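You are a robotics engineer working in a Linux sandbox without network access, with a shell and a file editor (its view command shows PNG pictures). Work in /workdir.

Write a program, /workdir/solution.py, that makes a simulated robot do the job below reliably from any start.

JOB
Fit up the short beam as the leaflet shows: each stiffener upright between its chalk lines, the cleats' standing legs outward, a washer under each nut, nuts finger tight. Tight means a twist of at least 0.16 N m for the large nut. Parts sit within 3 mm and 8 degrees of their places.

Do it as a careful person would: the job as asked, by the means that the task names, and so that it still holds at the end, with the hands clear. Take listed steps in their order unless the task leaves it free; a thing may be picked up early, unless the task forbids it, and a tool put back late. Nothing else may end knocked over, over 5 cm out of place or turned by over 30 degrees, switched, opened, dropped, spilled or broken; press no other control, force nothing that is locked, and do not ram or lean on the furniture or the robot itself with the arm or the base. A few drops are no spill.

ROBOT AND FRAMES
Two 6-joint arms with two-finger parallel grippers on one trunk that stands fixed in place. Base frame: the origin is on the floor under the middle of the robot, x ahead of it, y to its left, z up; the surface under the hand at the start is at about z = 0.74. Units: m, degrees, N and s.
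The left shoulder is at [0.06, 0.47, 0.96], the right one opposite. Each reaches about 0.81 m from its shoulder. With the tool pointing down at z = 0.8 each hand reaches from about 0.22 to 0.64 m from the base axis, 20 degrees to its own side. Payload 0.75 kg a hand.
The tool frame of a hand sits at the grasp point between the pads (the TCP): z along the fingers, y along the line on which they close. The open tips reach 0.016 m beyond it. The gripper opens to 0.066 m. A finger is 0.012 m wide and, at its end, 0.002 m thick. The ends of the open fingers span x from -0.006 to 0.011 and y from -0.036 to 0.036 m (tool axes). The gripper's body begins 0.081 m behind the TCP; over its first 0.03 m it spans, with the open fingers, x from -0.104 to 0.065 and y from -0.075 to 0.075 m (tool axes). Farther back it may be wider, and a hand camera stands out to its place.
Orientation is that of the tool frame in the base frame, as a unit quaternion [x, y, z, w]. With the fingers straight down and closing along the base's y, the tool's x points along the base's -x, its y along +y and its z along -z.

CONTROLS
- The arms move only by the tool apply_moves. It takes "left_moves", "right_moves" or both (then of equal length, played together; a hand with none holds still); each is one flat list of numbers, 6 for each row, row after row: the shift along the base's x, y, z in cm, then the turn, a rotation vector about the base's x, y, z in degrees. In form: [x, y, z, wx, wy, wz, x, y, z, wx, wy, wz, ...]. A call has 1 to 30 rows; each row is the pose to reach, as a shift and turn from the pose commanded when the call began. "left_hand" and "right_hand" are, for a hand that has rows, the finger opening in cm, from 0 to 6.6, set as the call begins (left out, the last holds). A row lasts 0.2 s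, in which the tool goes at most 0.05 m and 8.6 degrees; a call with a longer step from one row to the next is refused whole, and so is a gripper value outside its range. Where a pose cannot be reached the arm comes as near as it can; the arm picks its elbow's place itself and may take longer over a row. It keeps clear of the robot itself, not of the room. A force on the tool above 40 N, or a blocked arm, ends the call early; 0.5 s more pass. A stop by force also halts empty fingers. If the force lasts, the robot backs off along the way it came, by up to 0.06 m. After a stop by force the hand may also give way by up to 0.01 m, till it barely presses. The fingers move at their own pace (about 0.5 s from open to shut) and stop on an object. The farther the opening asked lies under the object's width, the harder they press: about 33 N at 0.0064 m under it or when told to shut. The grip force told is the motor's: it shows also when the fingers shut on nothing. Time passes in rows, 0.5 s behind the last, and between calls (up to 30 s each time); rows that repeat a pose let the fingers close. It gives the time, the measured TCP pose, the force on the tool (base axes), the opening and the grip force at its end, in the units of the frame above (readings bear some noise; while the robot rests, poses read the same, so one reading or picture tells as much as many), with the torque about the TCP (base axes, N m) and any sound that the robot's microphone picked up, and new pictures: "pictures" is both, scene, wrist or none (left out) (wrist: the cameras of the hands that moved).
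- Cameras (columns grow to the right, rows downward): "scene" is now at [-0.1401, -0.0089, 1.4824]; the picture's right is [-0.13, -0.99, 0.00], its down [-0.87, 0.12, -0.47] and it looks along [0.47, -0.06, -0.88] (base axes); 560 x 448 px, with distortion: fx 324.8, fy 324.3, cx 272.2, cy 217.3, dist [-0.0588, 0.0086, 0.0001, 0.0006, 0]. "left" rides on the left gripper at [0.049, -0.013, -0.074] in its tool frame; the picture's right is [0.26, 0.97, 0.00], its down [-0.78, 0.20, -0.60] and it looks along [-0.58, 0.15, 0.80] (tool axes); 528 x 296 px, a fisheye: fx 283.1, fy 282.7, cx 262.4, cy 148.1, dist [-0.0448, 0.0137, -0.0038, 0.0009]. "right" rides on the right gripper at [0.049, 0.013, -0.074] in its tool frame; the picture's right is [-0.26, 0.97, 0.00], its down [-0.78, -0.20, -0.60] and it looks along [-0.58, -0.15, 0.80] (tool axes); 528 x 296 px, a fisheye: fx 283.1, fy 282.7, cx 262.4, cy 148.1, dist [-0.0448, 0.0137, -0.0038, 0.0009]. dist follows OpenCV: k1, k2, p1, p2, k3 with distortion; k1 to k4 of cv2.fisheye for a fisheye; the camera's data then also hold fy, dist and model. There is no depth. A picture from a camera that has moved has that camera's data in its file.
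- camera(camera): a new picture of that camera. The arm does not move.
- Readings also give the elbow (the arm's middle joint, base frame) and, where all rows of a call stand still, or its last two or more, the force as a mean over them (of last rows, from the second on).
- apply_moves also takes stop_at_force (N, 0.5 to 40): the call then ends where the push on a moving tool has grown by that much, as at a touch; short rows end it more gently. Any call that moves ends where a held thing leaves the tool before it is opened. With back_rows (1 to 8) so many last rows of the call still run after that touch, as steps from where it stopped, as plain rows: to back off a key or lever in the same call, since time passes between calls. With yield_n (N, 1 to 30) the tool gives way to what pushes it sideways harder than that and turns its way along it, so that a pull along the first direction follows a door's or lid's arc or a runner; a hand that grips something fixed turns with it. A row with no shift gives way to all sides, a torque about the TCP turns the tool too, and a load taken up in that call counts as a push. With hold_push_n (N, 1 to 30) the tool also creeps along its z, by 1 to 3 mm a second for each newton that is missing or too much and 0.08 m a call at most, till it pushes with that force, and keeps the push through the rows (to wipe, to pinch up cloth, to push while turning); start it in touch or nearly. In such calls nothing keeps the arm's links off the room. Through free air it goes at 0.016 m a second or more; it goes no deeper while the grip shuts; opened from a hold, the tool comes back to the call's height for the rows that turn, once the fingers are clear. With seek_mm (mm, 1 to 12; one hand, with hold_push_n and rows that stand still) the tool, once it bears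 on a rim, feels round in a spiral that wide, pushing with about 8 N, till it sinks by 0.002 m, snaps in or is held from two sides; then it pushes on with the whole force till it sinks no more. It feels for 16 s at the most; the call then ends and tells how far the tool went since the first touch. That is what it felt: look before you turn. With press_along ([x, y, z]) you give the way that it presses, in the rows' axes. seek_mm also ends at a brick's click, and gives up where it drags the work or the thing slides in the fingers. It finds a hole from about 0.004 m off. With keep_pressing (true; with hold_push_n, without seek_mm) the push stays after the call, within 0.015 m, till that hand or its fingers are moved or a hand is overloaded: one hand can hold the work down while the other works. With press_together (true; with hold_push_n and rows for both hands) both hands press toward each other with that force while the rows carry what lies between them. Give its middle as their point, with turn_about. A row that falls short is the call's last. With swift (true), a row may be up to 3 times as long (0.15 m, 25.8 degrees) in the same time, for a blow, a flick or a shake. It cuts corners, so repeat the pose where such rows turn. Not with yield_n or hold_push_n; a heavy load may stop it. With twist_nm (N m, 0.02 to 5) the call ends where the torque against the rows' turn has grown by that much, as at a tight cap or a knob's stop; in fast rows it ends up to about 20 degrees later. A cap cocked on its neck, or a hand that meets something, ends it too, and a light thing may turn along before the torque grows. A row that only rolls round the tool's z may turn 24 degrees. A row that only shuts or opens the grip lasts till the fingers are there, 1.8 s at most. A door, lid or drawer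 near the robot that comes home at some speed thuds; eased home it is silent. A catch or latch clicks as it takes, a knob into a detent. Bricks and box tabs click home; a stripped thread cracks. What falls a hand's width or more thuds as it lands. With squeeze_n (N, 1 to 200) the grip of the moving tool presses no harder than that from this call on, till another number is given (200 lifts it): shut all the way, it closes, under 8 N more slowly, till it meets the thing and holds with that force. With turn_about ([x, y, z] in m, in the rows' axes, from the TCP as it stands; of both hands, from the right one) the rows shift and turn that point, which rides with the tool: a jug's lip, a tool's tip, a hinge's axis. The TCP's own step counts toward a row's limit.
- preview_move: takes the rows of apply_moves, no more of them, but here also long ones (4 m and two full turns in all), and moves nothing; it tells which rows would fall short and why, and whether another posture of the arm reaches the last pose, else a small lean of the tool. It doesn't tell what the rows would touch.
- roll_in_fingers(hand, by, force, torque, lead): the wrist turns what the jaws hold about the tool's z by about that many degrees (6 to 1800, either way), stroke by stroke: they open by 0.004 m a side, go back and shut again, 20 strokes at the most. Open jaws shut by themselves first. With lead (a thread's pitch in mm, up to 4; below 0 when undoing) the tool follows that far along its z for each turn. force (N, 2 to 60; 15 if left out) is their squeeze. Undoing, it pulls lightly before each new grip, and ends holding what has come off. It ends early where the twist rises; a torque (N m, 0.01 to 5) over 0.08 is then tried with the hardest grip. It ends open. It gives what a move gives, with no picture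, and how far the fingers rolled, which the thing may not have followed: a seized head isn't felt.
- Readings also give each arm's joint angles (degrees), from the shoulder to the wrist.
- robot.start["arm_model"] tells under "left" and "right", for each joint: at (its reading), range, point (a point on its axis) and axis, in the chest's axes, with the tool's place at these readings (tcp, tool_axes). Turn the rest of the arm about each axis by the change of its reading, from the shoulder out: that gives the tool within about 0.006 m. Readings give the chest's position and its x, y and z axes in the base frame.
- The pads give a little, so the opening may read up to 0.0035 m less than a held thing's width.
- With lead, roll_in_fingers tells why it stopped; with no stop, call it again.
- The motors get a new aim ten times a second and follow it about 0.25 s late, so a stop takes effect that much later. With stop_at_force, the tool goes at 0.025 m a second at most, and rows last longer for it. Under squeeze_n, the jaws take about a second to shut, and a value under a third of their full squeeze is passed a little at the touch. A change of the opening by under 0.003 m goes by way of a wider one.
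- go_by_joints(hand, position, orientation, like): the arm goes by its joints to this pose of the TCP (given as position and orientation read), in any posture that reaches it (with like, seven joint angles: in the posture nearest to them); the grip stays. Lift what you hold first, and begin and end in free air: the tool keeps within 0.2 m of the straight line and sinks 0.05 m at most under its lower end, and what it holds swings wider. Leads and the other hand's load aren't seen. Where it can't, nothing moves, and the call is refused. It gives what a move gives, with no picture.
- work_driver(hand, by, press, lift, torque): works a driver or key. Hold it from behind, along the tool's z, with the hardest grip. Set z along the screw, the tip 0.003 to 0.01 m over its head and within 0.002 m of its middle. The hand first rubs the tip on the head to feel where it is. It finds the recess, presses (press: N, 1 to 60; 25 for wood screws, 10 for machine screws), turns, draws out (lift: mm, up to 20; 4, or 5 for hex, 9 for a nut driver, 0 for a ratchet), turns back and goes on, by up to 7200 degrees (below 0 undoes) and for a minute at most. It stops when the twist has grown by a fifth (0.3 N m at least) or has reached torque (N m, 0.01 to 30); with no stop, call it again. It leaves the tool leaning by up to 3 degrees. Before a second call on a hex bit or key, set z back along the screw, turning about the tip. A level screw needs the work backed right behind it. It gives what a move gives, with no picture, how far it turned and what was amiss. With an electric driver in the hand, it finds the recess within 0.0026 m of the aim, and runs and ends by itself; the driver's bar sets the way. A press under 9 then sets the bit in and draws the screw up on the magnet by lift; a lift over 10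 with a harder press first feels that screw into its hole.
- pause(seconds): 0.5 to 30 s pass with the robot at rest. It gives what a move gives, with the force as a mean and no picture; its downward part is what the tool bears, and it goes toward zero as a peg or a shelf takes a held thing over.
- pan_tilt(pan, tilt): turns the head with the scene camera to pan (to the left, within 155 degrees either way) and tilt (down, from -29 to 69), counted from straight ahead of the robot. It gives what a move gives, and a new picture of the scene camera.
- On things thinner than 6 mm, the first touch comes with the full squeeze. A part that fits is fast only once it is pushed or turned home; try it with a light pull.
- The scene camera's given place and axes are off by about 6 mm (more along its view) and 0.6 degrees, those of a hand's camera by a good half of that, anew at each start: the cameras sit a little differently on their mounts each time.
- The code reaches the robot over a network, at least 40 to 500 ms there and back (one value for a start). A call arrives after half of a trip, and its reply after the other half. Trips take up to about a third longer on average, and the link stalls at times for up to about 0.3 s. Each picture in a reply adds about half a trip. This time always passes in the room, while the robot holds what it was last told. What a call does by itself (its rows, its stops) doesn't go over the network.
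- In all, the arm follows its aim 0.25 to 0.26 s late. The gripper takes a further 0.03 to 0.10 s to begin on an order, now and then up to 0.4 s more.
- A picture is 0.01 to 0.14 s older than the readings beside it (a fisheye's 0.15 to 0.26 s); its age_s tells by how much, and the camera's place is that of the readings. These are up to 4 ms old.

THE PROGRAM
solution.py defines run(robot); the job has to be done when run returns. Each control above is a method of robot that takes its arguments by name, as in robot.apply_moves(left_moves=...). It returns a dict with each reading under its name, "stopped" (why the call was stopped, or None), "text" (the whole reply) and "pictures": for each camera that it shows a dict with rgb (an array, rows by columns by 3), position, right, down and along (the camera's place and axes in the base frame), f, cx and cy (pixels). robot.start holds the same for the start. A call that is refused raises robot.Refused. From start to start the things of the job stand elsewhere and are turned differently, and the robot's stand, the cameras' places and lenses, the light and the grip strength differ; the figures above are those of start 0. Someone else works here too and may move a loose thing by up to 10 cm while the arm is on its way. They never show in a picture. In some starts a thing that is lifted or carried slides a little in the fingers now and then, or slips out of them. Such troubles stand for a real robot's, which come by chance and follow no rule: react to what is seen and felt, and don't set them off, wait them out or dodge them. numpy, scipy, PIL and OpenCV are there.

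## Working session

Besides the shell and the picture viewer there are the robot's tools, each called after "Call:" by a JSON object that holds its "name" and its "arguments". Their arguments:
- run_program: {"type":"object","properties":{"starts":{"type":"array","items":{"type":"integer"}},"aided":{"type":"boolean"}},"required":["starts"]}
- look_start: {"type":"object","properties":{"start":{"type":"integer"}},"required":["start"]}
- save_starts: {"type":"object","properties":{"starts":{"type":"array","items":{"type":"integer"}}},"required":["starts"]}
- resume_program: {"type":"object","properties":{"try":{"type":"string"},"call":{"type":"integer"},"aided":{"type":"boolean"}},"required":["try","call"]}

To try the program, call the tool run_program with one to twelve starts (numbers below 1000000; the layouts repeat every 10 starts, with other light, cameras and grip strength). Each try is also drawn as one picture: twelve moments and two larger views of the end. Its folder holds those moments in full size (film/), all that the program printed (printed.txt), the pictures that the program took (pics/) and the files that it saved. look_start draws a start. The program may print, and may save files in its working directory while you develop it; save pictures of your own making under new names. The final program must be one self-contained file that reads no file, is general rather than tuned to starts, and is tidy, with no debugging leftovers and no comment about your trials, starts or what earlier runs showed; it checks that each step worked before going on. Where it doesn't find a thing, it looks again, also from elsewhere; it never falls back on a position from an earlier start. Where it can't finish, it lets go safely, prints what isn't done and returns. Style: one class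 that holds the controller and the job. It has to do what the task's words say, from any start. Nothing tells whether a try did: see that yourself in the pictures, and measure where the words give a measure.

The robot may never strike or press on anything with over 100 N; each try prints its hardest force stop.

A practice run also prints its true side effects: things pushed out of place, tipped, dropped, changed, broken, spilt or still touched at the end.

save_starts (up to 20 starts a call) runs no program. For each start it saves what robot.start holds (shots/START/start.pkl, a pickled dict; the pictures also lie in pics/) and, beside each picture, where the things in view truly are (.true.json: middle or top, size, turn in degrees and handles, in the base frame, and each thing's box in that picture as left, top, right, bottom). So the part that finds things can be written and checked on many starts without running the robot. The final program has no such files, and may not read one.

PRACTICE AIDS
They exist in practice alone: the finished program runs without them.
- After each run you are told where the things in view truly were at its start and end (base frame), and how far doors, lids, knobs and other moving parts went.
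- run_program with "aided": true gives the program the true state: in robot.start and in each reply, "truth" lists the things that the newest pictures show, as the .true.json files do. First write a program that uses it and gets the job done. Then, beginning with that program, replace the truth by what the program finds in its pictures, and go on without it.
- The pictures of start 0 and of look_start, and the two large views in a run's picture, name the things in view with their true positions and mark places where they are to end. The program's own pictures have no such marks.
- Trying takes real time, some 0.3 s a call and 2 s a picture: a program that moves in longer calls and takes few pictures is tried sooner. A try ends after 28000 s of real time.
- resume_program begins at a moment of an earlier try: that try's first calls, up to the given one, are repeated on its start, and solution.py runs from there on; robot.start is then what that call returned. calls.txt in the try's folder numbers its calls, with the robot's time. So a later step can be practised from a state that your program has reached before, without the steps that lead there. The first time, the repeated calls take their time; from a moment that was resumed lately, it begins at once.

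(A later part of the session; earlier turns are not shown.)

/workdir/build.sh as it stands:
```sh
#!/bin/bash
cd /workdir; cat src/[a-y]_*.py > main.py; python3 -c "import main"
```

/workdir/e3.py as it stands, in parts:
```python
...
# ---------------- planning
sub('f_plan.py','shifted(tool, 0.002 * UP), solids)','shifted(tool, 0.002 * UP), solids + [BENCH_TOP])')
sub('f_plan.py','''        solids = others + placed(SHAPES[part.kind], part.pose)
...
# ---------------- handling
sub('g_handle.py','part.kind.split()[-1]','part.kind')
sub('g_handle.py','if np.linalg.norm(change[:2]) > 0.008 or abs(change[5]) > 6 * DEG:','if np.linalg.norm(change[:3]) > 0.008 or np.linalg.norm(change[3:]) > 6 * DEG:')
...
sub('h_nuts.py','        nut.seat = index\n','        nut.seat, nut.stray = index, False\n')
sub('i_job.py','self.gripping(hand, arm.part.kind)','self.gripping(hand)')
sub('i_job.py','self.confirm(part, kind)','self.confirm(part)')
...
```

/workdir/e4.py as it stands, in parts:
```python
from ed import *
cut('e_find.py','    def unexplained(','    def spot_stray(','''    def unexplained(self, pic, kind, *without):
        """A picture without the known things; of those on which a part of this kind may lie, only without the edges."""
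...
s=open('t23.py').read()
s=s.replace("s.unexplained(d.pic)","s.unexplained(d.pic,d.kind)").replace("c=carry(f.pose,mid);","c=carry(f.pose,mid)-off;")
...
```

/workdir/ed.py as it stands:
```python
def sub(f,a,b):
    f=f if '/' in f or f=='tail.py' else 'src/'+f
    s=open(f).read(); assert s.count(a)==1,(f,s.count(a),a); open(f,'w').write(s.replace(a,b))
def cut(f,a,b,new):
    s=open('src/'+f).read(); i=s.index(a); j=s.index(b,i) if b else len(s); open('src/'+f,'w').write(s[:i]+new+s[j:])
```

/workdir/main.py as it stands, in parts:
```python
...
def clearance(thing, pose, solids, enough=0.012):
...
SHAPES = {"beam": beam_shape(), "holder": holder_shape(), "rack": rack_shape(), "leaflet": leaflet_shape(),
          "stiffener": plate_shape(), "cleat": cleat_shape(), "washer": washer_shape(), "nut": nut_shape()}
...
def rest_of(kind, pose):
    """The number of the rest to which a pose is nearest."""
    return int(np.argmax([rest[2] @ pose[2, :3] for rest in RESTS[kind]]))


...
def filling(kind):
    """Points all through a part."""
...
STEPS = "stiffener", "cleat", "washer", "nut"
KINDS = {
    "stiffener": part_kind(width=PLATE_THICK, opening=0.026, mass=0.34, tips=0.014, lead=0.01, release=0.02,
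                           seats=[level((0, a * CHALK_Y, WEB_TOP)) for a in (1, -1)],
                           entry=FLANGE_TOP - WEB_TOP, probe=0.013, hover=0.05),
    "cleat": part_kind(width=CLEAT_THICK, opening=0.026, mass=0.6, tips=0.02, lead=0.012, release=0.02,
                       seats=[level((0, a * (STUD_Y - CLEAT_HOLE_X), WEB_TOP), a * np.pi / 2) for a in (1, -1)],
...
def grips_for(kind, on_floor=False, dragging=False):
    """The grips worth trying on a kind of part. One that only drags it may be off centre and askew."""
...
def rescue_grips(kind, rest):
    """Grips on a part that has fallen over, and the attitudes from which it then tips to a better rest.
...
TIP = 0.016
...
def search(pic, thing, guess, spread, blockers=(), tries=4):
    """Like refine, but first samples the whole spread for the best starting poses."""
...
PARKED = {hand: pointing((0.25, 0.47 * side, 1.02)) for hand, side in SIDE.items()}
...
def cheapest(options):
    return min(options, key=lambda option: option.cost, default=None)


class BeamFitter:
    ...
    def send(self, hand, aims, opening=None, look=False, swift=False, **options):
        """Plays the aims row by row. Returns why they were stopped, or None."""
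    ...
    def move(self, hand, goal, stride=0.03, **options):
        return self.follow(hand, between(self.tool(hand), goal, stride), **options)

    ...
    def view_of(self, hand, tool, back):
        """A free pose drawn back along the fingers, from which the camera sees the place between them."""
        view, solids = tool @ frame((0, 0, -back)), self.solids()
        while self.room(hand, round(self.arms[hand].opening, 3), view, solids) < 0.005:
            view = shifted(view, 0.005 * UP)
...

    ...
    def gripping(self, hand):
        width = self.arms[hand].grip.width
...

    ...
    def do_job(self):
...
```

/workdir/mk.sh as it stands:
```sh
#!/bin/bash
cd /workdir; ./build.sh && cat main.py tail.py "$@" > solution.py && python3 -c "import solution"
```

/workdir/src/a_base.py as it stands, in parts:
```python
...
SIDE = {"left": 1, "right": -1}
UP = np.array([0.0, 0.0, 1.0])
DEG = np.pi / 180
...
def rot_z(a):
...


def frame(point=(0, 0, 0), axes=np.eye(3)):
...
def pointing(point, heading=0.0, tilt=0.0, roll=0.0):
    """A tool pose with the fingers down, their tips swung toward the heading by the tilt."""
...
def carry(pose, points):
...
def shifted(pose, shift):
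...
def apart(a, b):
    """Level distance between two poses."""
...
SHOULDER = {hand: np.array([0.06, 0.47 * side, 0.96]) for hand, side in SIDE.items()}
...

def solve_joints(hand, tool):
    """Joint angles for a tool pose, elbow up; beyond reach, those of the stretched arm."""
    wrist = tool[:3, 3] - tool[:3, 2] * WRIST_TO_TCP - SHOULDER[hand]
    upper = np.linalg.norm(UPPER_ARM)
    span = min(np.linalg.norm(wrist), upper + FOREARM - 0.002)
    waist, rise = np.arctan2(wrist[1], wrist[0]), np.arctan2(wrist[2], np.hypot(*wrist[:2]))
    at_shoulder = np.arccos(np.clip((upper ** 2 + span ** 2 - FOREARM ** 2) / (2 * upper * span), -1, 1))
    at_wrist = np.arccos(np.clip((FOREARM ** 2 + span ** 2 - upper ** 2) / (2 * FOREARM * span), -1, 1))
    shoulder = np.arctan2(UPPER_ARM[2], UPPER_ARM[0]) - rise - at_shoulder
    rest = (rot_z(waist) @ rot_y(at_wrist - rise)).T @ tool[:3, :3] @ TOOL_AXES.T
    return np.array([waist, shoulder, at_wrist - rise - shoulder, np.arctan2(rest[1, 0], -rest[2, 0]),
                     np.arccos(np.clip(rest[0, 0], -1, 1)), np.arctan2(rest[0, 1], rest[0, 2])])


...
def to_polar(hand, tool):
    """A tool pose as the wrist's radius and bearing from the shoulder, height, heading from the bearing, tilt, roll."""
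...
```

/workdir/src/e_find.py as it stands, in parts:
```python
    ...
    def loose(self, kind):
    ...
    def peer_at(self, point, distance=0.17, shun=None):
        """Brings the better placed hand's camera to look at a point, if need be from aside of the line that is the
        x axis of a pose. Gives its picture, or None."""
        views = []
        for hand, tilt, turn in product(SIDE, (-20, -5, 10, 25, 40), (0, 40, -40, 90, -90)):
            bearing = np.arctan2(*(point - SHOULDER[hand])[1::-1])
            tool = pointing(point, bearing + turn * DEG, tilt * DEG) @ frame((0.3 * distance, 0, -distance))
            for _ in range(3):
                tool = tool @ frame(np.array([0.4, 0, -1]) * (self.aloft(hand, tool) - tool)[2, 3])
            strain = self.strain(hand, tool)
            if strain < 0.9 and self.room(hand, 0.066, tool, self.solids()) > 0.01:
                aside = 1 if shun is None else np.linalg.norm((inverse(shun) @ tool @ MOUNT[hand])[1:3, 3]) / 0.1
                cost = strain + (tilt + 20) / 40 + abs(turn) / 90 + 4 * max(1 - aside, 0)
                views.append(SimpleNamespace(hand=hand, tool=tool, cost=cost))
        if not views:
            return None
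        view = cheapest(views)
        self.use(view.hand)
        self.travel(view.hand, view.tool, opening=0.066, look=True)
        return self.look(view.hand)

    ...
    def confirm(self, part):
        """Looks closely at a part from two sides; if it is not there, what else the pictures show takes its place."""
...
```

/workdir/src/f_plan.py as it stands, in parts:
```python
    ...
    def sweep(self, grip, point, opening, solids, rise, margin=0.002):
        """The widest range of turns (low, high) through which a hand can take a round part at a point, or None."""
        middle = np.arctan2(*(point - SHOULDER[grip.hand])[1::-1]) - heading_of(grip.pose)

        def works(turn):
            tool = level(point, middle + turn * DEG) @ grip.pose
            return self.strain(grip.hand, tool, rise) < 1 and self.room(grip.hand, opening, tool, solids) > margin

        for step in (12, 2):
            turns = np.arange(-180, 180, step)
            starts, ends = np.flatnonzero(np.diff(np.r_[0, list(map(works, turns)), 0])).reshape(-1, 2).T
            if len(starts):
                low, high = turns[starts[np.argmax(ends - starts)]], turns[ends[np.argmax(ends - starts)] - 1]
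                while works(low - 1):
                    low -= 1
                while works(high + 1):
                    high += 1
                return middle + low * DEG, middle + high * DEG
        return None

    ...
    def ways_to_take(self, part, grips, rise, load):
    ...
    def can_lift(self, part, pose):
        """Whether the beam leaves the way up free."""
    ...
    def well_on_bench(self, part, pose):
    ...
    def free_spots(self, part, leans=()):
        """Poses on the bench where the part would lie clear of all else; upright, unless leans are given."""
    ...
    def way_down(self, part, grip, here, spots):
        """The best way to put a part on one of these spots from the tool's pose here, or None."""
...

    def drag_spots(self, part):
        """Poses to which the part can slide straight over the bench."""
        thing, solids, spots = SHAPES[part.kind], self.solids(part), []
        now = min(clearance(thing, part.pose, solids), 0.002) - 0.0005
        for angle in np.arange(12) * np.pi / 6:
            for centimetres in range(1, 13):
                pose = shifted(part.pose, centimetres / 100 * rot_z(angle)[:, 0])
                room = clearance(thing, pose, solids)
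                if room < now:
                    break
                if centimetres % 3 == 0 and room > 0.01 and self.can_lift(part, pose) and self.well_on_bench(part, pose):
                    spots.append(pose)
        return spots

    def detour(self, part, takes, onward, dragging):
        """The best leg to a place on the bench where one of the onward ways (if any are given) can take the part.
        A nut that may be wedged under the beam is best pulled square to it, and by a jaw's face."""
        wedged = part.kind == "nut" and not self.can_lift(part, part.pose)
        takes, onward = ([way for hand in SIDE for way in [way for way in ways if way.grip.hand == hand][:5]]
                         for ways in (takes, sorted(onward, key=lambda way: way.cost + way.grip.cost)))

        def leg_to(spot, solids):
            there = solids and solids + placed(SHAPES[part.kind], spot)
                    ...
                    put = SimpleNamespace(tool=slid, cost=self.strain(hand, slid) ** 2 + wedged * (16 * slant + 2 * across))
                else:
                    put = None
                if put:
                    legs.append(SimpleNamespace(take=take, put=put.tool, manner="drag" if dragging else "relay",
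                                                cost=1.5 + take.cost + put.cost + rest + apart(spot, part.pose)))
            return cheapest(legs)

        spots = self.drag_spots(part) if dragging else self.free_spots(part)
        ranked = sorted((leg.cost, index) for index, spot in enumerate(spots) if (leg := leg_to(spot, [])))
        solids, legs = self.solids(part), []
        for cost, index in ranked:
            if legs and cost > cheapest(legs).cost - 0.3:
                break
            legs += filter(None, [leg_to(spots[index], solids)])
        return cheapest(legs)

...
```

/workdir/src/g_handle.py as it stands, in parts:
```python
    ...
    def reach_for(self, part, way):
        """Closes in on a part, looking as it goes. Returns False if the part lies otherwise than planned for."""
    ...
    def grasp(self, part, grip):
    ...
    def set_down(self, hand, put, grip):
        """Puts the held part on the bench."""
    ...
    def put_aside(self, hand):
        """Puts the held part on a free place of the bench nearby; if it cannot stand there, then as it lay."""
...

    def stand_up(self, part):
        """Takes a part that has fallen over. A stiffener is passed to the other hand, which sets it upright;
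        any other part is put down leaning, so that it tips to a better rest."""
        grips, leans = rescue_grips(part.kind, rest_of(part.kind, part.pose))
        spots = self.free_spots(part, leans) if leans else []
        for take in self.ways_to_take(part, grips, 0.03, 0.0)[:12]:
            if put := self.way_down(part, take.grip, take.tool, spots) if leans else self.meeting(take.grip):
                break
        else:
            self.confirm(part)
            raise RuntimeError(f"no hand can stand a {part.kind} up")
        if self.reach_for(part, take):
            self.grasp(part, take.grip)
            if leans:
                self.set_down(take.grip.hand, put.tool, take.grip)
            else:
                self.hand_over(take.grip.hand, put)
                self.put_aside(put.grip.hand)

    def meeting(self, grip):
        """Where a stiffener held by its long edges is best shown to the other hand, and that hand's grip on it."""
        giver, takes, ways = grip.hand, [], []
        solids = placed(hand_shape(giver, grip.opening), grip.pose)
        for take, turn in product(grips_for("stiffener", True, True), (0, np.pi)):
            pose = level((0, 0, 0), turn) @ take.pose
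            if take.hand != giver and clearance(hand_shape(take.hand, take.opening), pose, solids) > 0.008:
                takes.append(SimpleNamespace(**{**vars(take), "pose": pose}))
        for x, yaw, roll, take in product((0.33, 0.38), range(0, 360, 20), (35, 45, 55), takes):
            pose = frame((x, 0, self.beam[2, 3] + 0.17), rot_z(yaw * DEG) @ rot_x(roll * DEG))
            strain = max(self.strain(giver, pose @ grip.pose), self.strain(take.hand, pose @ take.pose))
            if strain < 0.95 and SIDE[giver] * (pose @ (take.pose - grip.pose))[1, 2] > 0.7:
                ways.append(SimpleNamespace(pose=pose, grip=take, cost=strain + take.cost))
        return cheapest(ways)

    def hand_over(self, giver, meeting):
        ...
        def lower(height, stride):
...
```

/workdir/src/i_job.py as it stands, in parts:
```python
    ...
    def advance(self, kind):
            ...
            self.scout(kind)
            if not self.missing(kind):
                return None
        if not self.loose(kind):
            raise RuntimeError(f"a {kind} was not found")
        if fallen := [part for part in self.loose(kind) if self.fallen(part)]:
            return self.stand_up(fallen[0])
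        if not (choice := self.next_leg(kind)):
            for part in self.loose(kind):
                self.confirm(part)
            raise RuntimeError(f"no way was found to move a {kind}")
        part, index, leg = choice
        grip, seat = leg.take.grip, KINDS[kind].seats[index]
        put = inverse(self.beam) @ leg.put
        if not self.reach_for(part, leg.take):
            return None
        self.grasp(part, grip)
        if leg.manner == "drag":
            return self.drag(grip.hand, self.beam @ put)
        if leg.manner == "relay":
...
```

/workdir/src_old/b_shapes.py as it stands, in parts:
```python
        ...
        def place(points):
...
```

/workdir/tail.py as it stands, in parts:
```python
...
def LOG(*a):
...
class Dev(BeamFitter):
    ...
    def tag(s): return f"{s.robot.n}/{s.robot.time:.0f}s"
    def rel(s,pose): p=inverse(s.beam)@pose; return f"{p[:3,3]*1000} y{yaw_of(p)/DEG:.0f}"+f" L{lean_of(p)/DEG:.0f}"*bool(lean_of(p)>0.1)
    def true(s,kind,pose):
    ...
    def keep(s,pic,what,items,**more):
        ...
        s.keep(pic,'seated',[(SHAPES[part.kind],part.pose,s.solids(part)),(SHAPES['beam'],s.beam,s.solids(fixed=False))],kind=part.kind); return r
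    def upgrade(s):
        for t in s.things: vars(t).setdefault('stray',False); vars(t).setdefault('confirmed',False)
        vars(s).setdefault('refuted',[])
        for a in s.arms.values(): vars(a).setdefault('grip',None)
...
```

```bash
cd /workdir && cat src/h_nuts.py; cat x2.py; cat t26.py; cat st.py; cat sl.sh; cat ed.py; cat resume.py
```

```text
    # ------------------------------------------------------------ nuts

    def best_strokes(self, nut):
        """The grip that turns a seated nut furthest in a stroke. Where room is short it holds the nut higher, opens
        less and rolls at the ends, for the jaws turn a nut back that has not come half way to its next flat."""
        point, solids, options = self.seat_of(nut)[:3, 3], self.solids(nut), []
        for opening, higher in ((0.036, 0), (0.032, 0), (0.033, 0.0015), (0.032, 0.003)):
            for grip in sorted(grips_for("nut"), key=lambda grip: grip.cost):
                if options and grip.cost / 4 + 0.25 > cheapest(options).cost:
                    break
                grip.pose = shifted(grip.pose, higher * UP)
                if not (turns := self.sweep(grip, point, opening, solids, 0.008, 0.002 - 0.001 * (opening < 0.035))):
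                    continue
                way = SimpleNamespace(grip=grip, opening=opening, turns=turns, low=turns[0], high=turns[1])
                for _ in range(16):
                    free = [way.high - way.low < FAIR_STROKE and self.room(grip.hand, opening, tool, solids) > 0.0003
                            for tool in (on_nut(way, point, way.low - DEG), on_nut(way, point, way.high + DEG))]
                    way.low, way.high = way.low - free[0] * DEG, way.high + free[1] * DEG
                span = way.high - way.low + 0.01
                way.rolled = max(turns[0] - way.low, way.high - turns[1])
                way.step = (20 if span > 2 and grip.cost < 0.1 else 7.5) * DEG
                way.cost = (1 / min(span, 4.2) + 20 * max(SHORT_STROKE - span, 0) + 4 * max(FAIR_STROKE - span, 0)
                            + 3 * way.rolled + grip.cost / 4 + 150 * higher)
                options.append(way)
            if options and cheapest(options).cost < 1.2:
                break
        return cheapest(options)

    def sight_nut(self, pic, nut, share=0.6):
        """Measures the nut's height and turn on its stud. Returns whether it is there."""
        seat = self.seat_of(nut)
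        for doubt in (0.0012, 0.005):
            fits = [search(pic, SHAPES["nut"], level((*seat[:2, 3], nut.pose[2, 3]), yaw_of(nut.pose) + turn * DEG),
                           spread_of((0.0004, 0.0004, doubt), (0.7, 0.7, 5)), self.solids(nut), tries=2)
                    for turn in (0, 15, -15, 30)]
            fit = max(filter(None, fits), key=lambda fit: fit.value, default=None)
            if fit and fit.share > share and apart(fit.pose, seat) < 0.0015 and fit.pose[2, 3] > seat[2, 3] - 0.0015:
                nut.pose = level(fit.pose[:3, 3], yaw_of(fit.pose))
                return True
        return False

    def find_nut(self, hand, nut):
        """Like sight_nut, but with a second look from further back; a nut that has gone is a fault."""
        if not self.sight_nut(self.look(hand), nut):
            here = self.tool(hand)
            self.move(hand, self.view_of(hand, here, 0.03), 0.012, look=True)
            if not self.sight_nut(self.look(hand), nut):
                self.lose(nut, nut.pose[:3, 3])
                raise RuntimeError("a nut is not on its stud")
            self.move(hand, here, 0.008)

    def twist_felt(self, hand):
        """The torque with which a nut holds against the hand, from the wrist's last joint."""
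        along = read_pose(self.reply, hand)[:3, 2]
        return (np.dot(self.reply[hand + "_moment"], -along) - WRIST_FRICTION) / -along[2]

    def stroke(self, nut, way, start, end, step, press=0.0):
        """Turns the gripped nut clockwise, following its thread. Returns whether it met a hard stop."""
        hand, top = way.grip.hand, nut.pose[:3, 3] - press * UP
        poses = [on_nut(way, top - PITCH * (start - turn) / (2 * np.pi) * UP, turn)
                 for turn in np.linspace(start, end, int(np.ceil((start - end) / step)) + 1)[1:]]
        before, limit = yaw_of(self.tool(hand) @ inverse(way.grip.pose)), {} if way.rolled else {"twist_nm": TIGHT + 0.1}
        stop = self.follow(hand, poses, free=False, swift=step > 8 * DEG, **limit)
        turned = (before - yaw_of(self.tool(hand) @ inverse(way.grip.pose)) + 0.3) % (2 * np.pi) - 0.3
        nut.pose = screwed(nut.pose, turned)
        return bool(stop and "torque" in stop), start - turned if stop else end

    def tighten(self, nut, way, start, lag):
        """Turns the gripped nut in small steps till it holds hard; a rolled grip feels no twist and takes one step."""
        if way.rolled or lag > 20 * DEG:
            end = max(start - np.clip(36 * DEG - lag, 6 * DEG, 15 * DEG), way.low)
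            return self.stroke(nut, way, start, end, 7.5 * DEG)
        hard, turn, felt = False, start, 0.0
        while turn > way.low + DEG and not hard:
            end = max(turn - np.clip((TIGHT + 0.05 - felt) / 0.033, 3, 8) * DEG, way.low)
            stopped, turn = self.stroke(nut, way, turn, end, 4 * DEG)
            felt = self.twist_felt(way.grip.hand)
            hard = stopped or felt > TIGHT
        return hard, turn

    def start_nut(self, hand, index, grip):
        """Turns the nut that was just set on a stud as far as the hand can, pressing, and lets it go."""
        arm, facts = self.arms[hand], KINDS["nut"]
        nut, now = arm.part, yaw_of(self.tool(hand) @ inverse(grip.pose))
        nut.seat, nut.stray = index, False
        nut.pose = level(self.seat_of(nut)[:3, 3] + (facts.entry - facts.probe) * UP, now)
        low, high = self.sweep(grip, nut.pose[:3, 3], facts.release, self.solids(nut), 0.006) or (now, now)
        low, arm.part = now - (now - low + 0.2) % (2 * np.pi) + 0.2, None
        if low < now - DEG:
            way = SimpleNamespace(grip=grip, turns=(low, now), rolled=0)
            self.stroke(nut, way, now, max(low, now - 5.5), 7.5 * DEG, PRESS)
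        self.relax(hand, facts.release)

    def turn_back(self, nut, way, now, snug, look=False):
        """Opens and turns to the next stroke's start: on the nut's flats if they leave room, else as far as it goes.
        Gives that turn, and how far the nut lags behind it."""
        flats = way.high + 2 * DEG - (way.high + 2 * DEG - yaw_of(nut.pose)) % (60 * DEG)
        start = flats if flats > way.low + (3 if snug else 50) * DEG else way.high
        if look or abs(start - now) > 4 * DEG or self.arms[way.grip.hand].opening < 0.01:
            turns = np.linspace(now, start, int(abs(start - now) / way.step) + 2)
            self.follow(way.grip.hand, [on_nut(way, nut.pose[:3, 3], turn) for turn in turns], way.opening, wait=2,
                        look=look, swift=way.step > 8 * DEG)
        return start, (flats - start) % (60 * DEG)

    def close_on(self, nut, way, turn):
        """Grips a nut on its stud. A finger that has ridden onto it is lifted off and brought down anew."""
        hand, goal = way.grip.hand, on_nut(way, nut.pose[:3, 3], turn)
        for _ in range(3):
            self.settle(hand, goal, 0.0012, 2)
            if np.linalg.norm(gap(self.tool(hand), goal)[:3]) < 0.0035:
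                if self.shut(way.grip):
                    return
                self.relax(hand, way.opening)
            self.move(hand, shifted(goal, 0.014 * UP), 0.008)
            self.settle(hand, shifted(goal, 0.012 * UP))
            self.move(hand, goal, 0.004)
        raise RuntimeError("the fingers missed a nut")

    def run_down(self, nut):
        """Runs a nut down its stud, stroke by stroke, till it holds against the hand without giving way."""
        facts, way = KINDS["nut"], self.best_strokes(nut)
        if not way:
            raise RuntimeError("no hand can turn a nut")
        hand, now, seen = way.grip.hand, way.turns[1], None
        self.use(hand)
        self.travel(hand, shifted(on_nut(way, nut.pose[:3, 3], now), 0.015 * UP), opening=way.opening)
        lowest, unseen, idle, firm, snug, hard, effort = np.inf, np.inf, 0.0, 0, False, False, 0.0
        while idle < 4 * np.pi:
            if unseen > 2 or snug or hard:
                now, _ = self.turn_back(nut, way, now, snug, look=True)
                self.find_nut(hand, nut)
                height = nut.pose[2, 3] - self.seat_of(nut)[2, 3]
                if snug and -2 * DEG < wrap(seen - yaw_of(nut.pose), 60 * DEG) < 4 * DEG and height < 0.0015:
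                    firm += 2 * hard or 10 * DEG < effort < 50 * DEG
                else:
                    firm = 0
                if firm > 1:
                    nut.tight = True
                    return self.move(hand, self.view_of(hand, self.tool(hand), 0.025), 0.012)
                if height < lowest - 0.0004:
                    lowest, idle = height, 0.0
                seen, unseen = yaw_of(nut.pose), 0.0
            height = nut.pose[2, 3] - self.seat_of(nut)[2, 3]
            snug = not unseen and height < 0.0008 + 0.0003 * (snug or hard) + 0.00005 * idle
            start, lag = self.turn_back(nut, way, now, snug)
            self.close_on(nut, way, start)
            nut.pose, press = screwed(nut.pose, wrap(lag, 60 * DEG)), PRESS * (height > facts.entry - facts.probe - 0.002)
            if snug:
                hard, now = self.tighten(nut, way, start, lag)
            else:
                end = max(way.low, start - max(height - 0.0003, 0.0001) / PITCH * 2 * np.pi)
                hard, now = self.stroke(nut, way, start, end, 7.5 * DEG if press else way.step, press)
            if hard or press or snug:
                self.relax(hand, way.opening)
            if not self.arms[hand].aim_known:
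                self.jump(hand, on_nut(way, nut.pose[:3, 3], now))
            effort, low = lag + start - now, nut.pose[2, 3] - self.seat_of(nut)[2, 3] < 0.001
            unseen, idle = np.inf if low else unseen + effort, idle + max(start - now, 0.3)
        raise RuntimeError("a nut does not run down tight")

class Dropped(Exception): pass
class Inj(Dev):
    dropkinds=(); carrying=False
    def travel(s,hand,goal,**k):
        s.carrying=bool(s.arms[hand].part)
        try: return super().travel(hand,goal,**k)
        finally: s.carrying=False
    def follow(s,hand,poses,*a,**k):
        arm=s.arms[hand]
        if s.carrying and arm.part and arm.part.kind in s.dropkinds and k.get('free',True) and len(poses)>3:
            s.carrying=False; n=int(s.rng.integers(2,len(poses)+1)); kind=arm.part.kind
            super().follow(hand,poses[:n]); soft=KINDS[kind].mass and s.rng.random()<0.5
            LOG(s.tag(),'DROP',kind,n,len(poses),'soft' if soft else 'open',s.rel(s.tool(hand)@arm.hold))
            rest=poses[n:n+3] or poses[-1:]
            if soft:
                super().follow(hand,rest+rest[-1:]*6,free=False,squeeze_n=1.0); s.send(hand,[arm.aim],squeeze_n=200)
            if s.gripping(hand):
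                super().follow(hand,rest,opening=KINDS[kind].width+0.012,free=False); s.send(hand,[arm.aim]*3,0.0)
            s.inject(kind)
        return super().follow(hand,poses,*a,**k)
    def inject(s,kind): raise Dropped()
def startno():
    import re
    return int(re.search(r'start(\d+)',os.getcwd()).group(1))
def run(robot):
    s=Inj(robot); k=startno(); s.rng=np.random.default_rng(k); v=k%100//4
    s.dropkinds=[('stiffener','cleat'),('cleat',),('washer','nut')][v]
    s.prepare()
    for kind in STEPS[:4 if v==2 else 2]:
        for _ in range(14):
            if not s.undone(kind) or not s.loose(kind): break
            s.searched=True
            try: s.recover(); s.advance(kind)
            except Dropped:
                s.recover(); point=s.dropped; s.state()
                for d in (0.17,0.13):
                    pic=s.peer_at(point,d)
                    if pic: s.keep(pic,'drop',[],kind=kind,point=point)
                for h in SIDE: s.park(h)
                s.keep(s.scene_picture(),'dropscene',[],kind=kind,point=point)
                LOG('LANDED',kind,[(np.rint(carry(inverse(s.beam),t['centre'])*1000),t['yaw'],t['tilt'],t['foot_top_z']) for t in sorted([t for t in s.robot.truth if NAMES.get(t['name'])==kind],key=lambda t:np.linalg.norm(t['centre'][:2]-point[:2]))[:2]])
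                p=s.add(kind,level((0,0,-1))); p.seat=s.open_seats(kind)[0]; p.tight=True; s.dropped=None
            except s.faults as f: LOG('fault',f)
# Monte Carlo of landing poses: is there a plan?
from st import *
import time
RUN={0:'020_start40',1:'019_start41',2:'020_start42',3:'020_start43',4:'024_start54',5:'024_start45',6:'019_start46',7:'024_start57',8:'024_start48',9:'020_start49'}
def states(run):
    f=open(f'runs/{run}/states.pkl','rb'); out=[]
    while True:
        try: out.append(pickle.load(f)[0])
        except EOFError: return out
def at_kind(L,kind,k=0):
    run=RUN[L]
    for n in states(run):
        s=state(run,n)
        if next(filter(s.undone,STEPS),None)==kind and len(KINDS[kind].seats)-len(s.open_seats(kind))==k and s.loose(kind):
            for a in s.arms.values(): a.part=None; a.load=0; a.grip=None
            return s
def land(s,part,seat,rest,rng,sig=0.04):
    kind=part.kind; ground=s.ground(part); home=part.pose[:3,3]
    while True:
        u=np.clip(rng.uniform(-0.4,1.1),0,1); c=home+(seat[:3,3]-home)*u+rng.normal(size=3)*sig
        yaw=yaw_of(part.pose)+u*wrap(yaw_of(seat)-yaw_of(part.pose),np.pi)+rng.normal()*0.4 if kind=='stiffener' else rng.uniform(0,7)
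        ax=rot_z(yaw)@RESTS[kind][rest]; pose=grounded(ground,kind,frame(c-ax@filling(kind).mean(0),ax))
        pts=carry(pose,filling(kind)); low=pts[pts[:,2]<pts[:,2].min()+0.0015]; sup=low[ground[tuple(cells_of(low).T)]>low[:,2]-0.002]
        if len(sup)>2 and cv2.pointPolygonTest(cv2.convexHull(sup[:,:2].astype(np.float32)),pts[:,:2].mean(0),True)>0 and clearance(SHAPES[kind],shifted(pose,0.001*UP),s.solids(part))>-0.0005 and depth_in(s.bench,pts.mean(0)[None]+0.05*UP)[0]>0: return pose
if __name__=='__main__':
  kind,rest,N=sys.argv[1],int(sys.argv[2]),int(sys.argv[3]); rng=np.random.default_rng(1)
  for L in map(int,sys.argv[4]):
    for k in (0,1):
        s=at_kind(L,kind,k)
        if not s: print(L,k,'nostate'); continue
        idx=s.open_seats(kind)[0]; seat=s.beam@KINDS[kind].seats[idx]; part=min(s.loose(kind),key=lambda p:apart(p.pose,seat)); home=part.pose; out=[]; t=time.process_time()
        for i in range(N):
            part.pose=home; part.pose=land(s,part,seat,rest,rng); part.holder=None; part.stray=True; rel=np.rint((middle_of(kind,part.pose)-s.beam[:3,3])*1000).astype(int)
            if rest:
                grips,leans=rescue_grips(kind,rest); takes=s.ways_to_take(part,grips,0.03,0.0); r='T'
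                if takes:
                    spots=s.free_spots(part,leans) if leans else []; r='P'
                    if any(s.way_down(part,t.grip,t.tool,spots) if leans else s.meeting(t.grip) for t in takes[:12]): r='ok'
            else: l=s.plan(part,seat) or KINDS[kind].mass and s.plan(part,seat,0); r='ok' if l else 'N'
            out.append(r if r=='ok' else f"{r}{rel}y{yaw_of(part.pose)/DEG:.0f}".replace('  ',' '))
        print(L,k,f"{out.count('ok')}/{N}",*[o for o in out if o!='ok'],f"{(time.process_time()-t)/N:.0f}s",flush=True)
import pickle,sys
from main import *
np.set_printoptions(precision=1,suppress=True,linewidth=220)
def state(run,n):
    f=open(f'runs/{run}/states.pkl','rb'); last=None
    while True:
        try: k,s=pickle.load(f)
        except EOFError: break
        if k<=n: last=s
    b=BeamFitter.__new__(BeamFitter); vars(b).update(last)
    for t in b.things: vars(t).setdefault('stray',False); vars(t).setdefault('confirmed',False)
    vars(b).setdefault('refuted',[])
    return b
#!/bin/bash
# short log: sl.sh run [grep pattern]
sed 's/beam s[0-9.]* q[0-9.]* n[0-9]*//; s/contact move err/cm/; s/  */ /g' runs/$1*/dev.txt | cut -c1-190 | grep -E "${2:-.}"
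def sub(f,a,b):
    f=f if '/' in f or f=='tail.py' else 'src/'+f
    s=open(f).read(); assert s.count(a)==1,(f,s.count(a),a); open(f,'w').write(s.replace(a,b))
def cut(f,a,b,new):
    s=open('src/'+f).read(); i=s.index(a); j=s.index(b,i) if b else len(s); open('src/'+f,'w').write(s[:i]+new+s[j:])
"""resume.py RUN [call]: lists the saved states, or builds solution.py to go on from one."""
import sys,pickle,base64,zlib,os
from main import *
out=[]; f=open(sys.argv[1]+'/states.pkl','rb')
while True:
    try: out.append(pickle.load(f))
    except EOFError: break
if len(sys.argv)<3: print([(n,sum(t.seat is not None for t in s['things'])) for n,s in out]); sys.exit()
n,s=[o for o in out if o[0]==int(sys.argv[2])][0]
open('extra.py','w').write(f'''
STATE={base64.b64encode(zlib.compress(pickle.dumps(s)))!r}
def run(robot):
    import base64,zlib
    s=Dev(robot); vars(s).update(pickle.loads(zlib.decompress(base64.b64decode(STATE)))); s.robot.n={n}
    if hasattr(s,'upgrade'): s.upgrade()
    s.prepare=lambda: None
    try: s.do_job()
    except Exception: LOG(traceback.format_exc()); raise
    finally: LOG(s.tag(),'END',{{k:s.undone(k) for k in STEPS}})
''')
os.system('./mk.sh extra.py '+' '.join(sys.argv[3:]))
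```

```bash
cd /workdir && sed -i "s/6:'019_start46'/6:'020_start46'/" t26.py && ls runs | tr '\n' ' ' | tail -c 1500; export OMP_NUM_THREADS=1; (timeout 1500 python3 t26.py cleat 2 4 0146789 > mc_c2.txt 2>&1; timeout 1500 python3 t26.py washer 0 4 0146789 > mc_w.txt 2>&1 ; timeout 1500 python3 t26.py nut 1 3 0146789 > mc_n1.txt 2>&1 ) & 
cd /workdir; export OMP_NUM_THREADS=1; (timeout 1500 python3 t26.py cleat 0 4 0146789 > mc_c0.txt 2>&1; timeout 1500 python3 t26.py nut 0 4 0146789 > mc_n0.txt 2>&1; timeout 1500 python3 t26.py stiffener 0 3 0146789 > mc_s0.txt 2>&1 ) &
sleep 240; cd /workdir; tail mc_*.txt
```

```text
002_start1 003_start0 004_start0 004_start8 005_start0 006_start0 007_start20 007_start21 007_start22 007_start23 007_start24 007_start25 007_start26 007_start27 007_start28 007_start29 008_start8 009_start33 010_start33 011_start33 012_start33 013_start30 013_start36 014_start30 015_start30 016_start36 016_start37 017_start36 018_start36 019_start41 019_start44 020_start40 020_start42 020_start43 020_start45 020_start46 020_start47 020_start48 020_start49 021_start107 021_start117 021_start127 021_start137 021_start147 021_start157 021_start167 021_start177 022_start107 022_start117 022_start127 022_start137 022_start147 022_start157 022_start167 023_start200 023_start201 023_start202 023_start203 023_start204 023_start205 023_start206 023_start207 023_start208 023_start209 023_start210 023_start211 024_start45 024_start46 024_start47 024_start48 024_start50 024_start51 024_start54 024_start55 024_start56 024_start57 024_start58 024_start59 ==> mc_c0.txt <==
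4 0 4/4 0s
4 1 4/4 0s
6 0 3/4 N[107 311  0]y-34 0s
6 1 4/4 1s
7 0 3/4 N[ 59 306  0]y-11 0s
7 1 2/4 N[ 173 -337  0]y27 N[ 115 -321  0]y8 0s
8 0 3/4 N[ 72 318  0]y-10 0s
8 1 4/4 0s
9 0 4/4 1s
9 1 4/4 0s

==> mc_c2.txt <==
4 0 3/4 T[ 54 308 11]y-127 2s
4 1 2/4 T[ 85 -310  11]y-168 T[ 105 -251  11]y-152 1s
6 0 0/4 T[ 38 300 11]y51 T[ 93 262 11]y71 T[138 224 11]y12 T[ 25 273 11]y91 0s
6 1 1/4 T[ 53 -273  11]y146 T[  2 -286  11]y-154 T[ 14 -267  11]y-51 1s
7 0 2/4 T[ 52 354 11]y-112 T[ 73 301 11]y-142 1s
7 1 2/4 T[ 47 -277  11]y169 T[ 173 -338  11]y43 1s
8 0 1/4 T[ 94 320 11]y-153 T[ 33 347 11]y-172 T[ 62 339 11]y174 0s
8 1 2/4 T[ 63 -376  11]y170 T[ 57 -360  11]y-170 1s
9 0 2/4 T[151 325 11]y114 T[112 338 11]y107 1s
9 1 2/4 T[ -48 -296  11]y-115 T[ -25 -276  11]y-116 1s

==> mc_n0.txt <==
4 0 3/4 N[25 22 50]y180 0s
4 1 4/4 0s
6 0 4/4 3s
6 1 4/4 0s
7 0 3/4 N[ 44 111 51]y10 0s
7 1 4/4 1s
8 0 4/4 1s
8 1 2/4 N[-46 21 50]y-104 N[-53 -84 50]y170 1s
9 0 4/4 0s
9 1 4/4 0s

==> mc_n1.txt <==
4 0 3/3 2s
4 1 2/3 T[-49 -17 56]y180 2s
6 0 1/3 T[-44 98 56]y60 T[-60 94 56]y153 1s
6 1 2/3 T[-99 -54  0]y-37 1s
7 0 1/3 T[-31 72 56]y30 T[-143  42  0]y64 1s
7 1 3/3 2s
8 0 2/3 T[76 -4 94]y37 1s
8 1 2/3 T[ 43 104 56]y10 1s
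9 0 2/3 T[19 71 56]y28 2s
9 1 3/3 3s

==> mc_s0.txt <==
4 0 3/3 0s
4 1 3/3 0s
6 0 3/3 1s
6 1 3/3 0s
7 0 3/3 1s
7 1 3/3 0s
8 0 3/3 0s
8 1 3/3 0s
9 0 3/3 0s
9 1 3/3 0s

==> mc_w.txt <==
4 0 3/4 N[-49 167 52]y-37 0s
4 1 4/4 0s
6 0 3/4 N[ 5 151 52]y-139 2s
6 1 1/4 N[-40 127 52]y28 N[-97 154 -10]y-100 N[-30 83 46]y-103 1s
7 0 3/4 N[-46 170 51]y64 1s
7 1 4/4 0s
8 0 3/4 N[-51 108 46]y129 0s
8 1 3/4 N[-97 188 -10]y27 1s
9 0 4/4 0s
9 1 4/4 0s
```

```bash
cd /workdir && cp -r src src_bak5 && cat > e5.py <<'EOF'
from ed import *
cut('f_plan.py','    def drag_spots(self, part):','    def detour(self','''    def slides(self, part):
        """Poses to which the part can slide straight, each with the room that it has there."""
        thing, slides = SHAPES[part.kind], []
        floor = carry(part.pose, thing.points)[:, 2].min()
        solids = [body for body in self.solids(part) if body.high[2] > floor + 0.0015]
        now = min(clearance(thing, part.pose, solids), 0.002) - 0.0005
        for angle in np.arange(12) * np.pi / 6:
            for centimetres in range(1, 13):
                pose = shifted(part.pose, centimetres / 100 * rot_z(angle)[:, 0])
                room = clearance(thing, pose, solids, 0.03)
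                if room < now:
                    break
                if centimetres % 3 == 0 and self.can_lift(part, pose) and self.well_on_bench(part, pose):
                    slides.append((pose, room))
        return slides

    def way_to_shove(self, part, grips):
        """Where the shut fingertips best press on a part, or hook over a cleat's crest, and how they then move
        to bring it within reach of these grips."""
        kind, home, solids, goals = part.kind, part.pose, self.solids(part), []
        points = carry(home, filling(kind))
        crest = points[points[:, 2] > points[:, 2].max() - 0.002]
        top = np.r_[crest.mean(0)[:2], crest[:, 2].max() + 0.005]
        for part.pose, room in self.slides(part):
            if (length := apart(part.pose, home)) < 0.07:
                way, far = (part.pose - home)[:3, 3], min(apart(part.pose, frame(at)) for at in SHOULDER.values())
                along = (kind == "cleat") * abs(way @ home[:3, 1]) / length
                cost = 2 * (not self.ways_to_take(part, grips, 0.02, 0.0)) + 25 * max(far - 0.48, 0) - 60 * room
                goals.append((cost + 3 * length + along ** 2, way, top - (kind == "cleat") * 0.008 * way / length))
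        part.pose, ways = home, []
        for cost, way, point in sorted(goals, key=lambda goal: goal[0]):
            if ways and cost > cheapest(ways).cost:
                break
            for hand, tilt, turn in product(SIDE, (0, -15, 12, 24, 34, 44), range(-90, 91, 30)):
                tool = pointing(point, bearing_of(hand, point) + turn * DEG, tilt * DEG) @ frame((-0.005, 0, -TIP))
                track = [shifted(tool, share * way - 0.006 * UP) for share in (0, 0.5, 1)]
                strain = max(self.strain(hand, pose, 0.02) for pose in track)
                if strain < 1 and min(self.room(hand, 0.0, pose, solids) for pose in track) > 0.002:
                    grip = SimpleNamespace(hand=hand, opening=0.0)
                    ways.append(SimpleNamespace(grip=grip, tool=tool, shift=way,
                                                cost=cost + strain ** 2 + (tilt / 40) ** 2 + abs(turn) / 300))
        return cheapest(ways)

''')
sub('f_plan.py','''        spots = self.drag_spots(part) if dragging else self.free_spots(part)
''','''        spots = [pose for pose, room in self.slides(part) if room > 0.01] if dragging else self.free_spots(part)
''')
sub('a_base.py','''def solve_joints(hand, tool):''','''def bearing_of(hand, point):
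    return np.arctan2(*(point - SHOULDER[hand])[1::-1])


def solve_joints(hand, tool):''')
sub('f_plan.py','''np.arctan2(*(point - SHOULDER[grip.hand])[1::-1]) - heading_of''','''bearing_of(grip.hand, point) - heading_of''')
sub('e_find.py','''            bearing = np.arctan2(*(point - SHOULDER[hand])[1::-1])
            tool = pointing(point, bearing + turn * DEG, tilt * DEG) @ frame((0.3 * distance, 0, -distance))
''','''            tool = pointing(point, bearing_of(hand, point) + turn * DEG, tilt * DEG)
            tool = tool @ frame((0.3 * distance, 0, -distance))
''')
cut('g_handle.py','    def stand_up(self, part):','    def meeting(self','''    def shove(self, part, grips):
        """Rakes a part that none of these grips gets at to a better place."""
        if not (way := self.way_to_shove(part, grips)):
            self.confirm(part)
            raise RuntimeError(f"no way was found to move a {part.kind}")
        if self.reach_for(part, way):
            hand = way.grip.hand
            pressed = shifted(self.tool(hand), -(0.015 if part.kind == "cleat" else 0.009) * UP)
            self.move(hand, pressed, 0.004, free=False)
            self.move(hand, shifted(pressed, way.shift), 0.006, free=False)
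            self.move(hand, shifted(self.tool(hand), 0.025 * UP), 0.008, free=False)
            part.pose, part.stray = shifted(part.pose, 0.7 * way.shift), True
            self.confirm(part)

    def stand_up(self, part):
        """Takes a part that has fallen over. A stiffener is passed to the other hand, which sets it upright;
        any other part is put down leaning, so that it tips to a better rest."""
        grips, leans = rescue_grips(part.kind, rest_of(part.kind, part.pose))
        if not (takes := self.ways_to_take(part, grips, 0.03, 0.0)[:12]):
            return self.shove(part, grips)
        spots = self.free_spots(part, leans) if leans else []
        puts = (self.way_down(part, take.grip, take.tool, spots) if leans else self.meeting(take.grip) for take in takes)
        take, put = next(((take, put) for take, put in zip(takes, puts) if put), (takes[0], None))
        if self.reach_for(part, take):
            self.grasp(part, take.grip)
            if put and leans:
                return self.set_down(take.grip.hand, put.tool, take.grip)
            if put:
                self.hand_over(take.grip.hand, put)
            self.put_aside((put or take).grip.hand)

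''')
sub('i_job.py','''            for part in self.loose(kind):
                self.confirm(part)
            raise RuntimeError(f"no way was found to move a {kind}")
''','''            part = self.loose(kind)[-1]
            return self.shove(part, grips_for(kind, True)) if part.seen_close else self.confirm(part)
''')
EOF
python3 e5.py && ./build.sh && python3 - <<'EOF'
from ed import *
sub('./t26.py',"            out.append(r if r=='ok'","""            if r in 'TN':
                w=s.way_to_shove(part,rescue_grips(kind,rest)[0] if rest else grips_for(kind,True))
                r=(r.lower()+f"{np.rint(w.shift[:2]*1000).astype(int)}t{to_polar(w.grip.hand,w.tool)[4]/DEG:.0f}@") if w else r
            out.append(r if r=='ok'""")
EOF
export OMP_NUM_THREADS=1; (timeout 1500 python3 t26.py cleat 2 4 4678 > mc_c2.txt 2>&1; timeout 1500 python3 t26.py washer 0 4 678 > mc_w.txt 2>&1 ) & (timeout 1500 python3 t26.py nut 1 3 4678 > mc_n1.txt 2>&1; timeout 1500 python3 t26.py cleat 0 4 678 > mc_c0.txt 2>&1;timeout 1500 python3 t26.py stiffener 1 4 0678 > mc_s1.txt 2>&1 ); wait; tail mc_c2.txt mc_w.txt mc_n1.txt mc_c0.txt mc_s1.txt
```

```text
==> mc_c2.txt <==
4 0 3/4 t[-60  0]t12@[ 51 296 11]y-169 1s
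4 1 1/4 t[-52 -30]t12@[ 61 -285  11]y155 t[-26 -15]t12@[ 40 -285  11]y-154 t[-60  0]t12@[ 96 -311  11]y175 1s
6 0 1/4 t[ 0 60]t12@[-33 274 11]y111 t[-30 52]t34@[ 81 263 11]y-82 t[-30 52]t24@[ 47 321 11]y100 1s
6 1 3/4 t[-30  0]t0@[ -6 -292  11]y137 2s
7 0 2/4 t[-60  0]t34@[122 369 11]y-144 t[-52 30]t24@[ 60 268 11]y-173 1s
7 1 1/4 t[-52 30]t24@[ 106 -354  11]y114 t[-52 -30]t24@[ 66 -280  11]y-150 t[-52 -30]t24@[ 81 -350  11]y-116 1s
8 0 4/4 2s
8 1 2/4 t[-60  0]t12@[ 46 -370  11]y-168 t[-52 -30]t34@[ 130 -288  11]y-143 1s

==> mc_w.txt <==
6 0 0/4 n[ 0 60]t24@[-116 125 -10]y105 N[-43 127 52]y29 N[-14 94 46]y-114 n[-30 52]t24@[-97 140 -10]y-31 2s
6 1 4/4 4s
7 0 4/4 2s
7 1 3/4 N[-51 169 51]y-37 0s
8 0 4/4 0s
8 1 2/4 N[ 5 165 52]y-139 n[-15 26]t12@[-104 137 -10]y55 1s

==> mc_n1.txt <==
4 0 3/3 2s
4 1 2/3 t[15 26]t34@[-42 -22 56]y-114 1s
6 0 3/3 3s
6 1 3/3 2s
7 0 2/3 t[ 30 -52]t24@[-148  53  0]y-80 2s
7 1 2/3 t[30 0]t34@[-43 95 56]y60 1s
8 0 2/3 t[26 15]t24@[-38 74 56]y153 1s
8 1 1/3 t[-26 -15]t24@[ 11 105 56]y7 t[ 0 30]t24@[ -2 -147  61]y-37 1s

==> mc_c0.txt <==
6 0 3/4 N[131 214  0]y-114 0s
6 1 4/4 0s
7 0 3/4 n[-30 -52]t44@[156 339  0]y-5 0s
7 1 4/4 0s
8 0 4/4 1s
8 1 4/4 1s

==> mc_s1.txt <==
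0 0 4/4 0s
0 1 4/4 0s
6 0 2/4 t[-26 -15]t0@[-196 367  -8]y-101 t[-26 15]t0@[-193 350  -8]y-90 0s
6 1 4/4 0s
7 0 2/4 t[15 26]t12@[-113 198  -8]y-111 t[-30  0]t0@[-187 330  -8]y-85 0s
7 1 3/4 t[ 26 -15]t0@[-108 -372  -8]y-90 0s
8 0 3/4 P[-73 -5 86]y-173 0s
8 1 4/4 0s
```

```bash
cd /workdir && cat > x3.py <<'EOF'

class Inj(Dev):
    drops={}; carrying=False; last='nut'; rescuing=False
    def stand_up(s,part):
        LOG(s.tag(),'STANDUP',part.kind,rest_of(part.kind,part.pose),s.rel(part.pose),s.true(part.kind,part.pose)); s.rescuing=True
        try: return super().stand_up(part)
        finally: s.rescuing=False
    def travel(s,hand,goal,**k):
        s.carrying=bool(s.arms[hand].part) and not s.rescuing
        try: return super().travel(hand,goal,**k)
        finally: s.carrying=False
    def follow(s,hand,poses,*a,**k):
        arm=s.arms[hand]
        if s.carrying and arm.part and s.drops.get(arm.part.kind) and k.get('free',True) and len(poses)>3:
            s.carrying=False; kind=arm.part.kind
            if s.drops[kind].pop(0):
                n=int(s.rng.integers(min(4,len(poses)),len(poses)+1))
                super().follow(hand,poses[:n]); soft=KINDS[kind].mass and s.rng.random()<0.5
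                LOG(s.tag(),'DROP',kind,n,len(poses),'soft' if soft else 'open',s.rel(s.tool(hand)@arm.hold))
                rest=poses[n:n+3] or poses[-1:]
                if soft:
                    super().follow(hand,rest+rest[-1:]*6,free=False,squeeze_n=1.0); s.send(hand,[arm.aim],squeeze_n=200)
                if s.gripping(hand):
                    super().follow(hand,rest,opening=KINDS[kind].width+0.012,free=False); s.send(hand,[arm.aim]*3,0.0)
                raise RuntimeError('injected drop')
        return super().follow(hand,poses,*a,**k)
    def undone(s,kind): return super().undone(kind) if STEPS.index(kind)<=STEPS.index(s.last) else 0
    def run_down(s,nut):
        if not s.drops: return super().run_down(nut)
        nut.tight=True; h=next(h for h in SIDE if np.linalg.norm(s.tool(h)[:3,3]-PARKED[h][:3,3])>0.03); s.move(h,s.view_of(h,s.tool(h),0.025),0.012)
def startno():
    import re
    return int(re.search(r'start(\d+)',os.getcwd()).group(1))
def run(robot):
    s=Inj(robot); k=startno(); s.rng=np.random.default_rng(k)
    if 300<=k<400: s.drops={'stiffener':[1,0,0,1]}; s.last='stiffener'
    if 400<=k<500: s.drops={'cleat':[1,0,1,0,1]}; s.last='cleat'
    if 500<=k<600: s.drops={'washer':[1,0,1,0,0,1],'nut':[1,0,1,0,1]}
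    if 600<=k<700: s.drops={'stiffener':[1,0,0,1],'cleat':[1,0,1,0,1]}; s.last='cleat'
    try: s.do_job()
    except Exception: LOG(traceback.format_exc()); raise
    finally: LOG(s.tag(),'END',{k:s.undone(k) for k in STEPS})
EOF
python3 - <<'EOF'
from ed import *
sub('tail.py',"    def upgrade(s):","""    def confirm(s,part):
        t=time.process_time(); b=s.rel(part.pose); super().confirm(part)
        LOG(s.tag(),' CONFIRM',part.kind,b,'->',part.confirmed,s.rel(part.pose),s.true(part.kind,part.pose),f"{time.process_time()-t:.0f}s")
    def identify(s,pics,part):
        r=super().identify(pics,part)
        for i,p in enumerate(pics): s.keep(p,f'id{i}',[(SHAPES[part.kind],part.pose,s.solids(part))],kind=part.kind)
        return r
    def way_to_shove(s,part,grips):
        w=super().way_to_shove(part,grips); LOG(s.tag(),'SHOVE',part.kind,s.rel(part.pose),w and (w.shift*1000,w.grip.hand,to_polar(w.grip.hand,w.tool)[4]/DEG)); return w
    def hand_over(s,giver,m): LOG(s.tag(),'HANDOVER',giver); return super().hand_over(giver,m)
    def put_aside(s,h): LOG(s.tag(),'PUTASIDE',h); return super().put_aside(h)
    def upgrade(s):""")
EOF
./mk.sh x3.py
```

```text
(no output)
```

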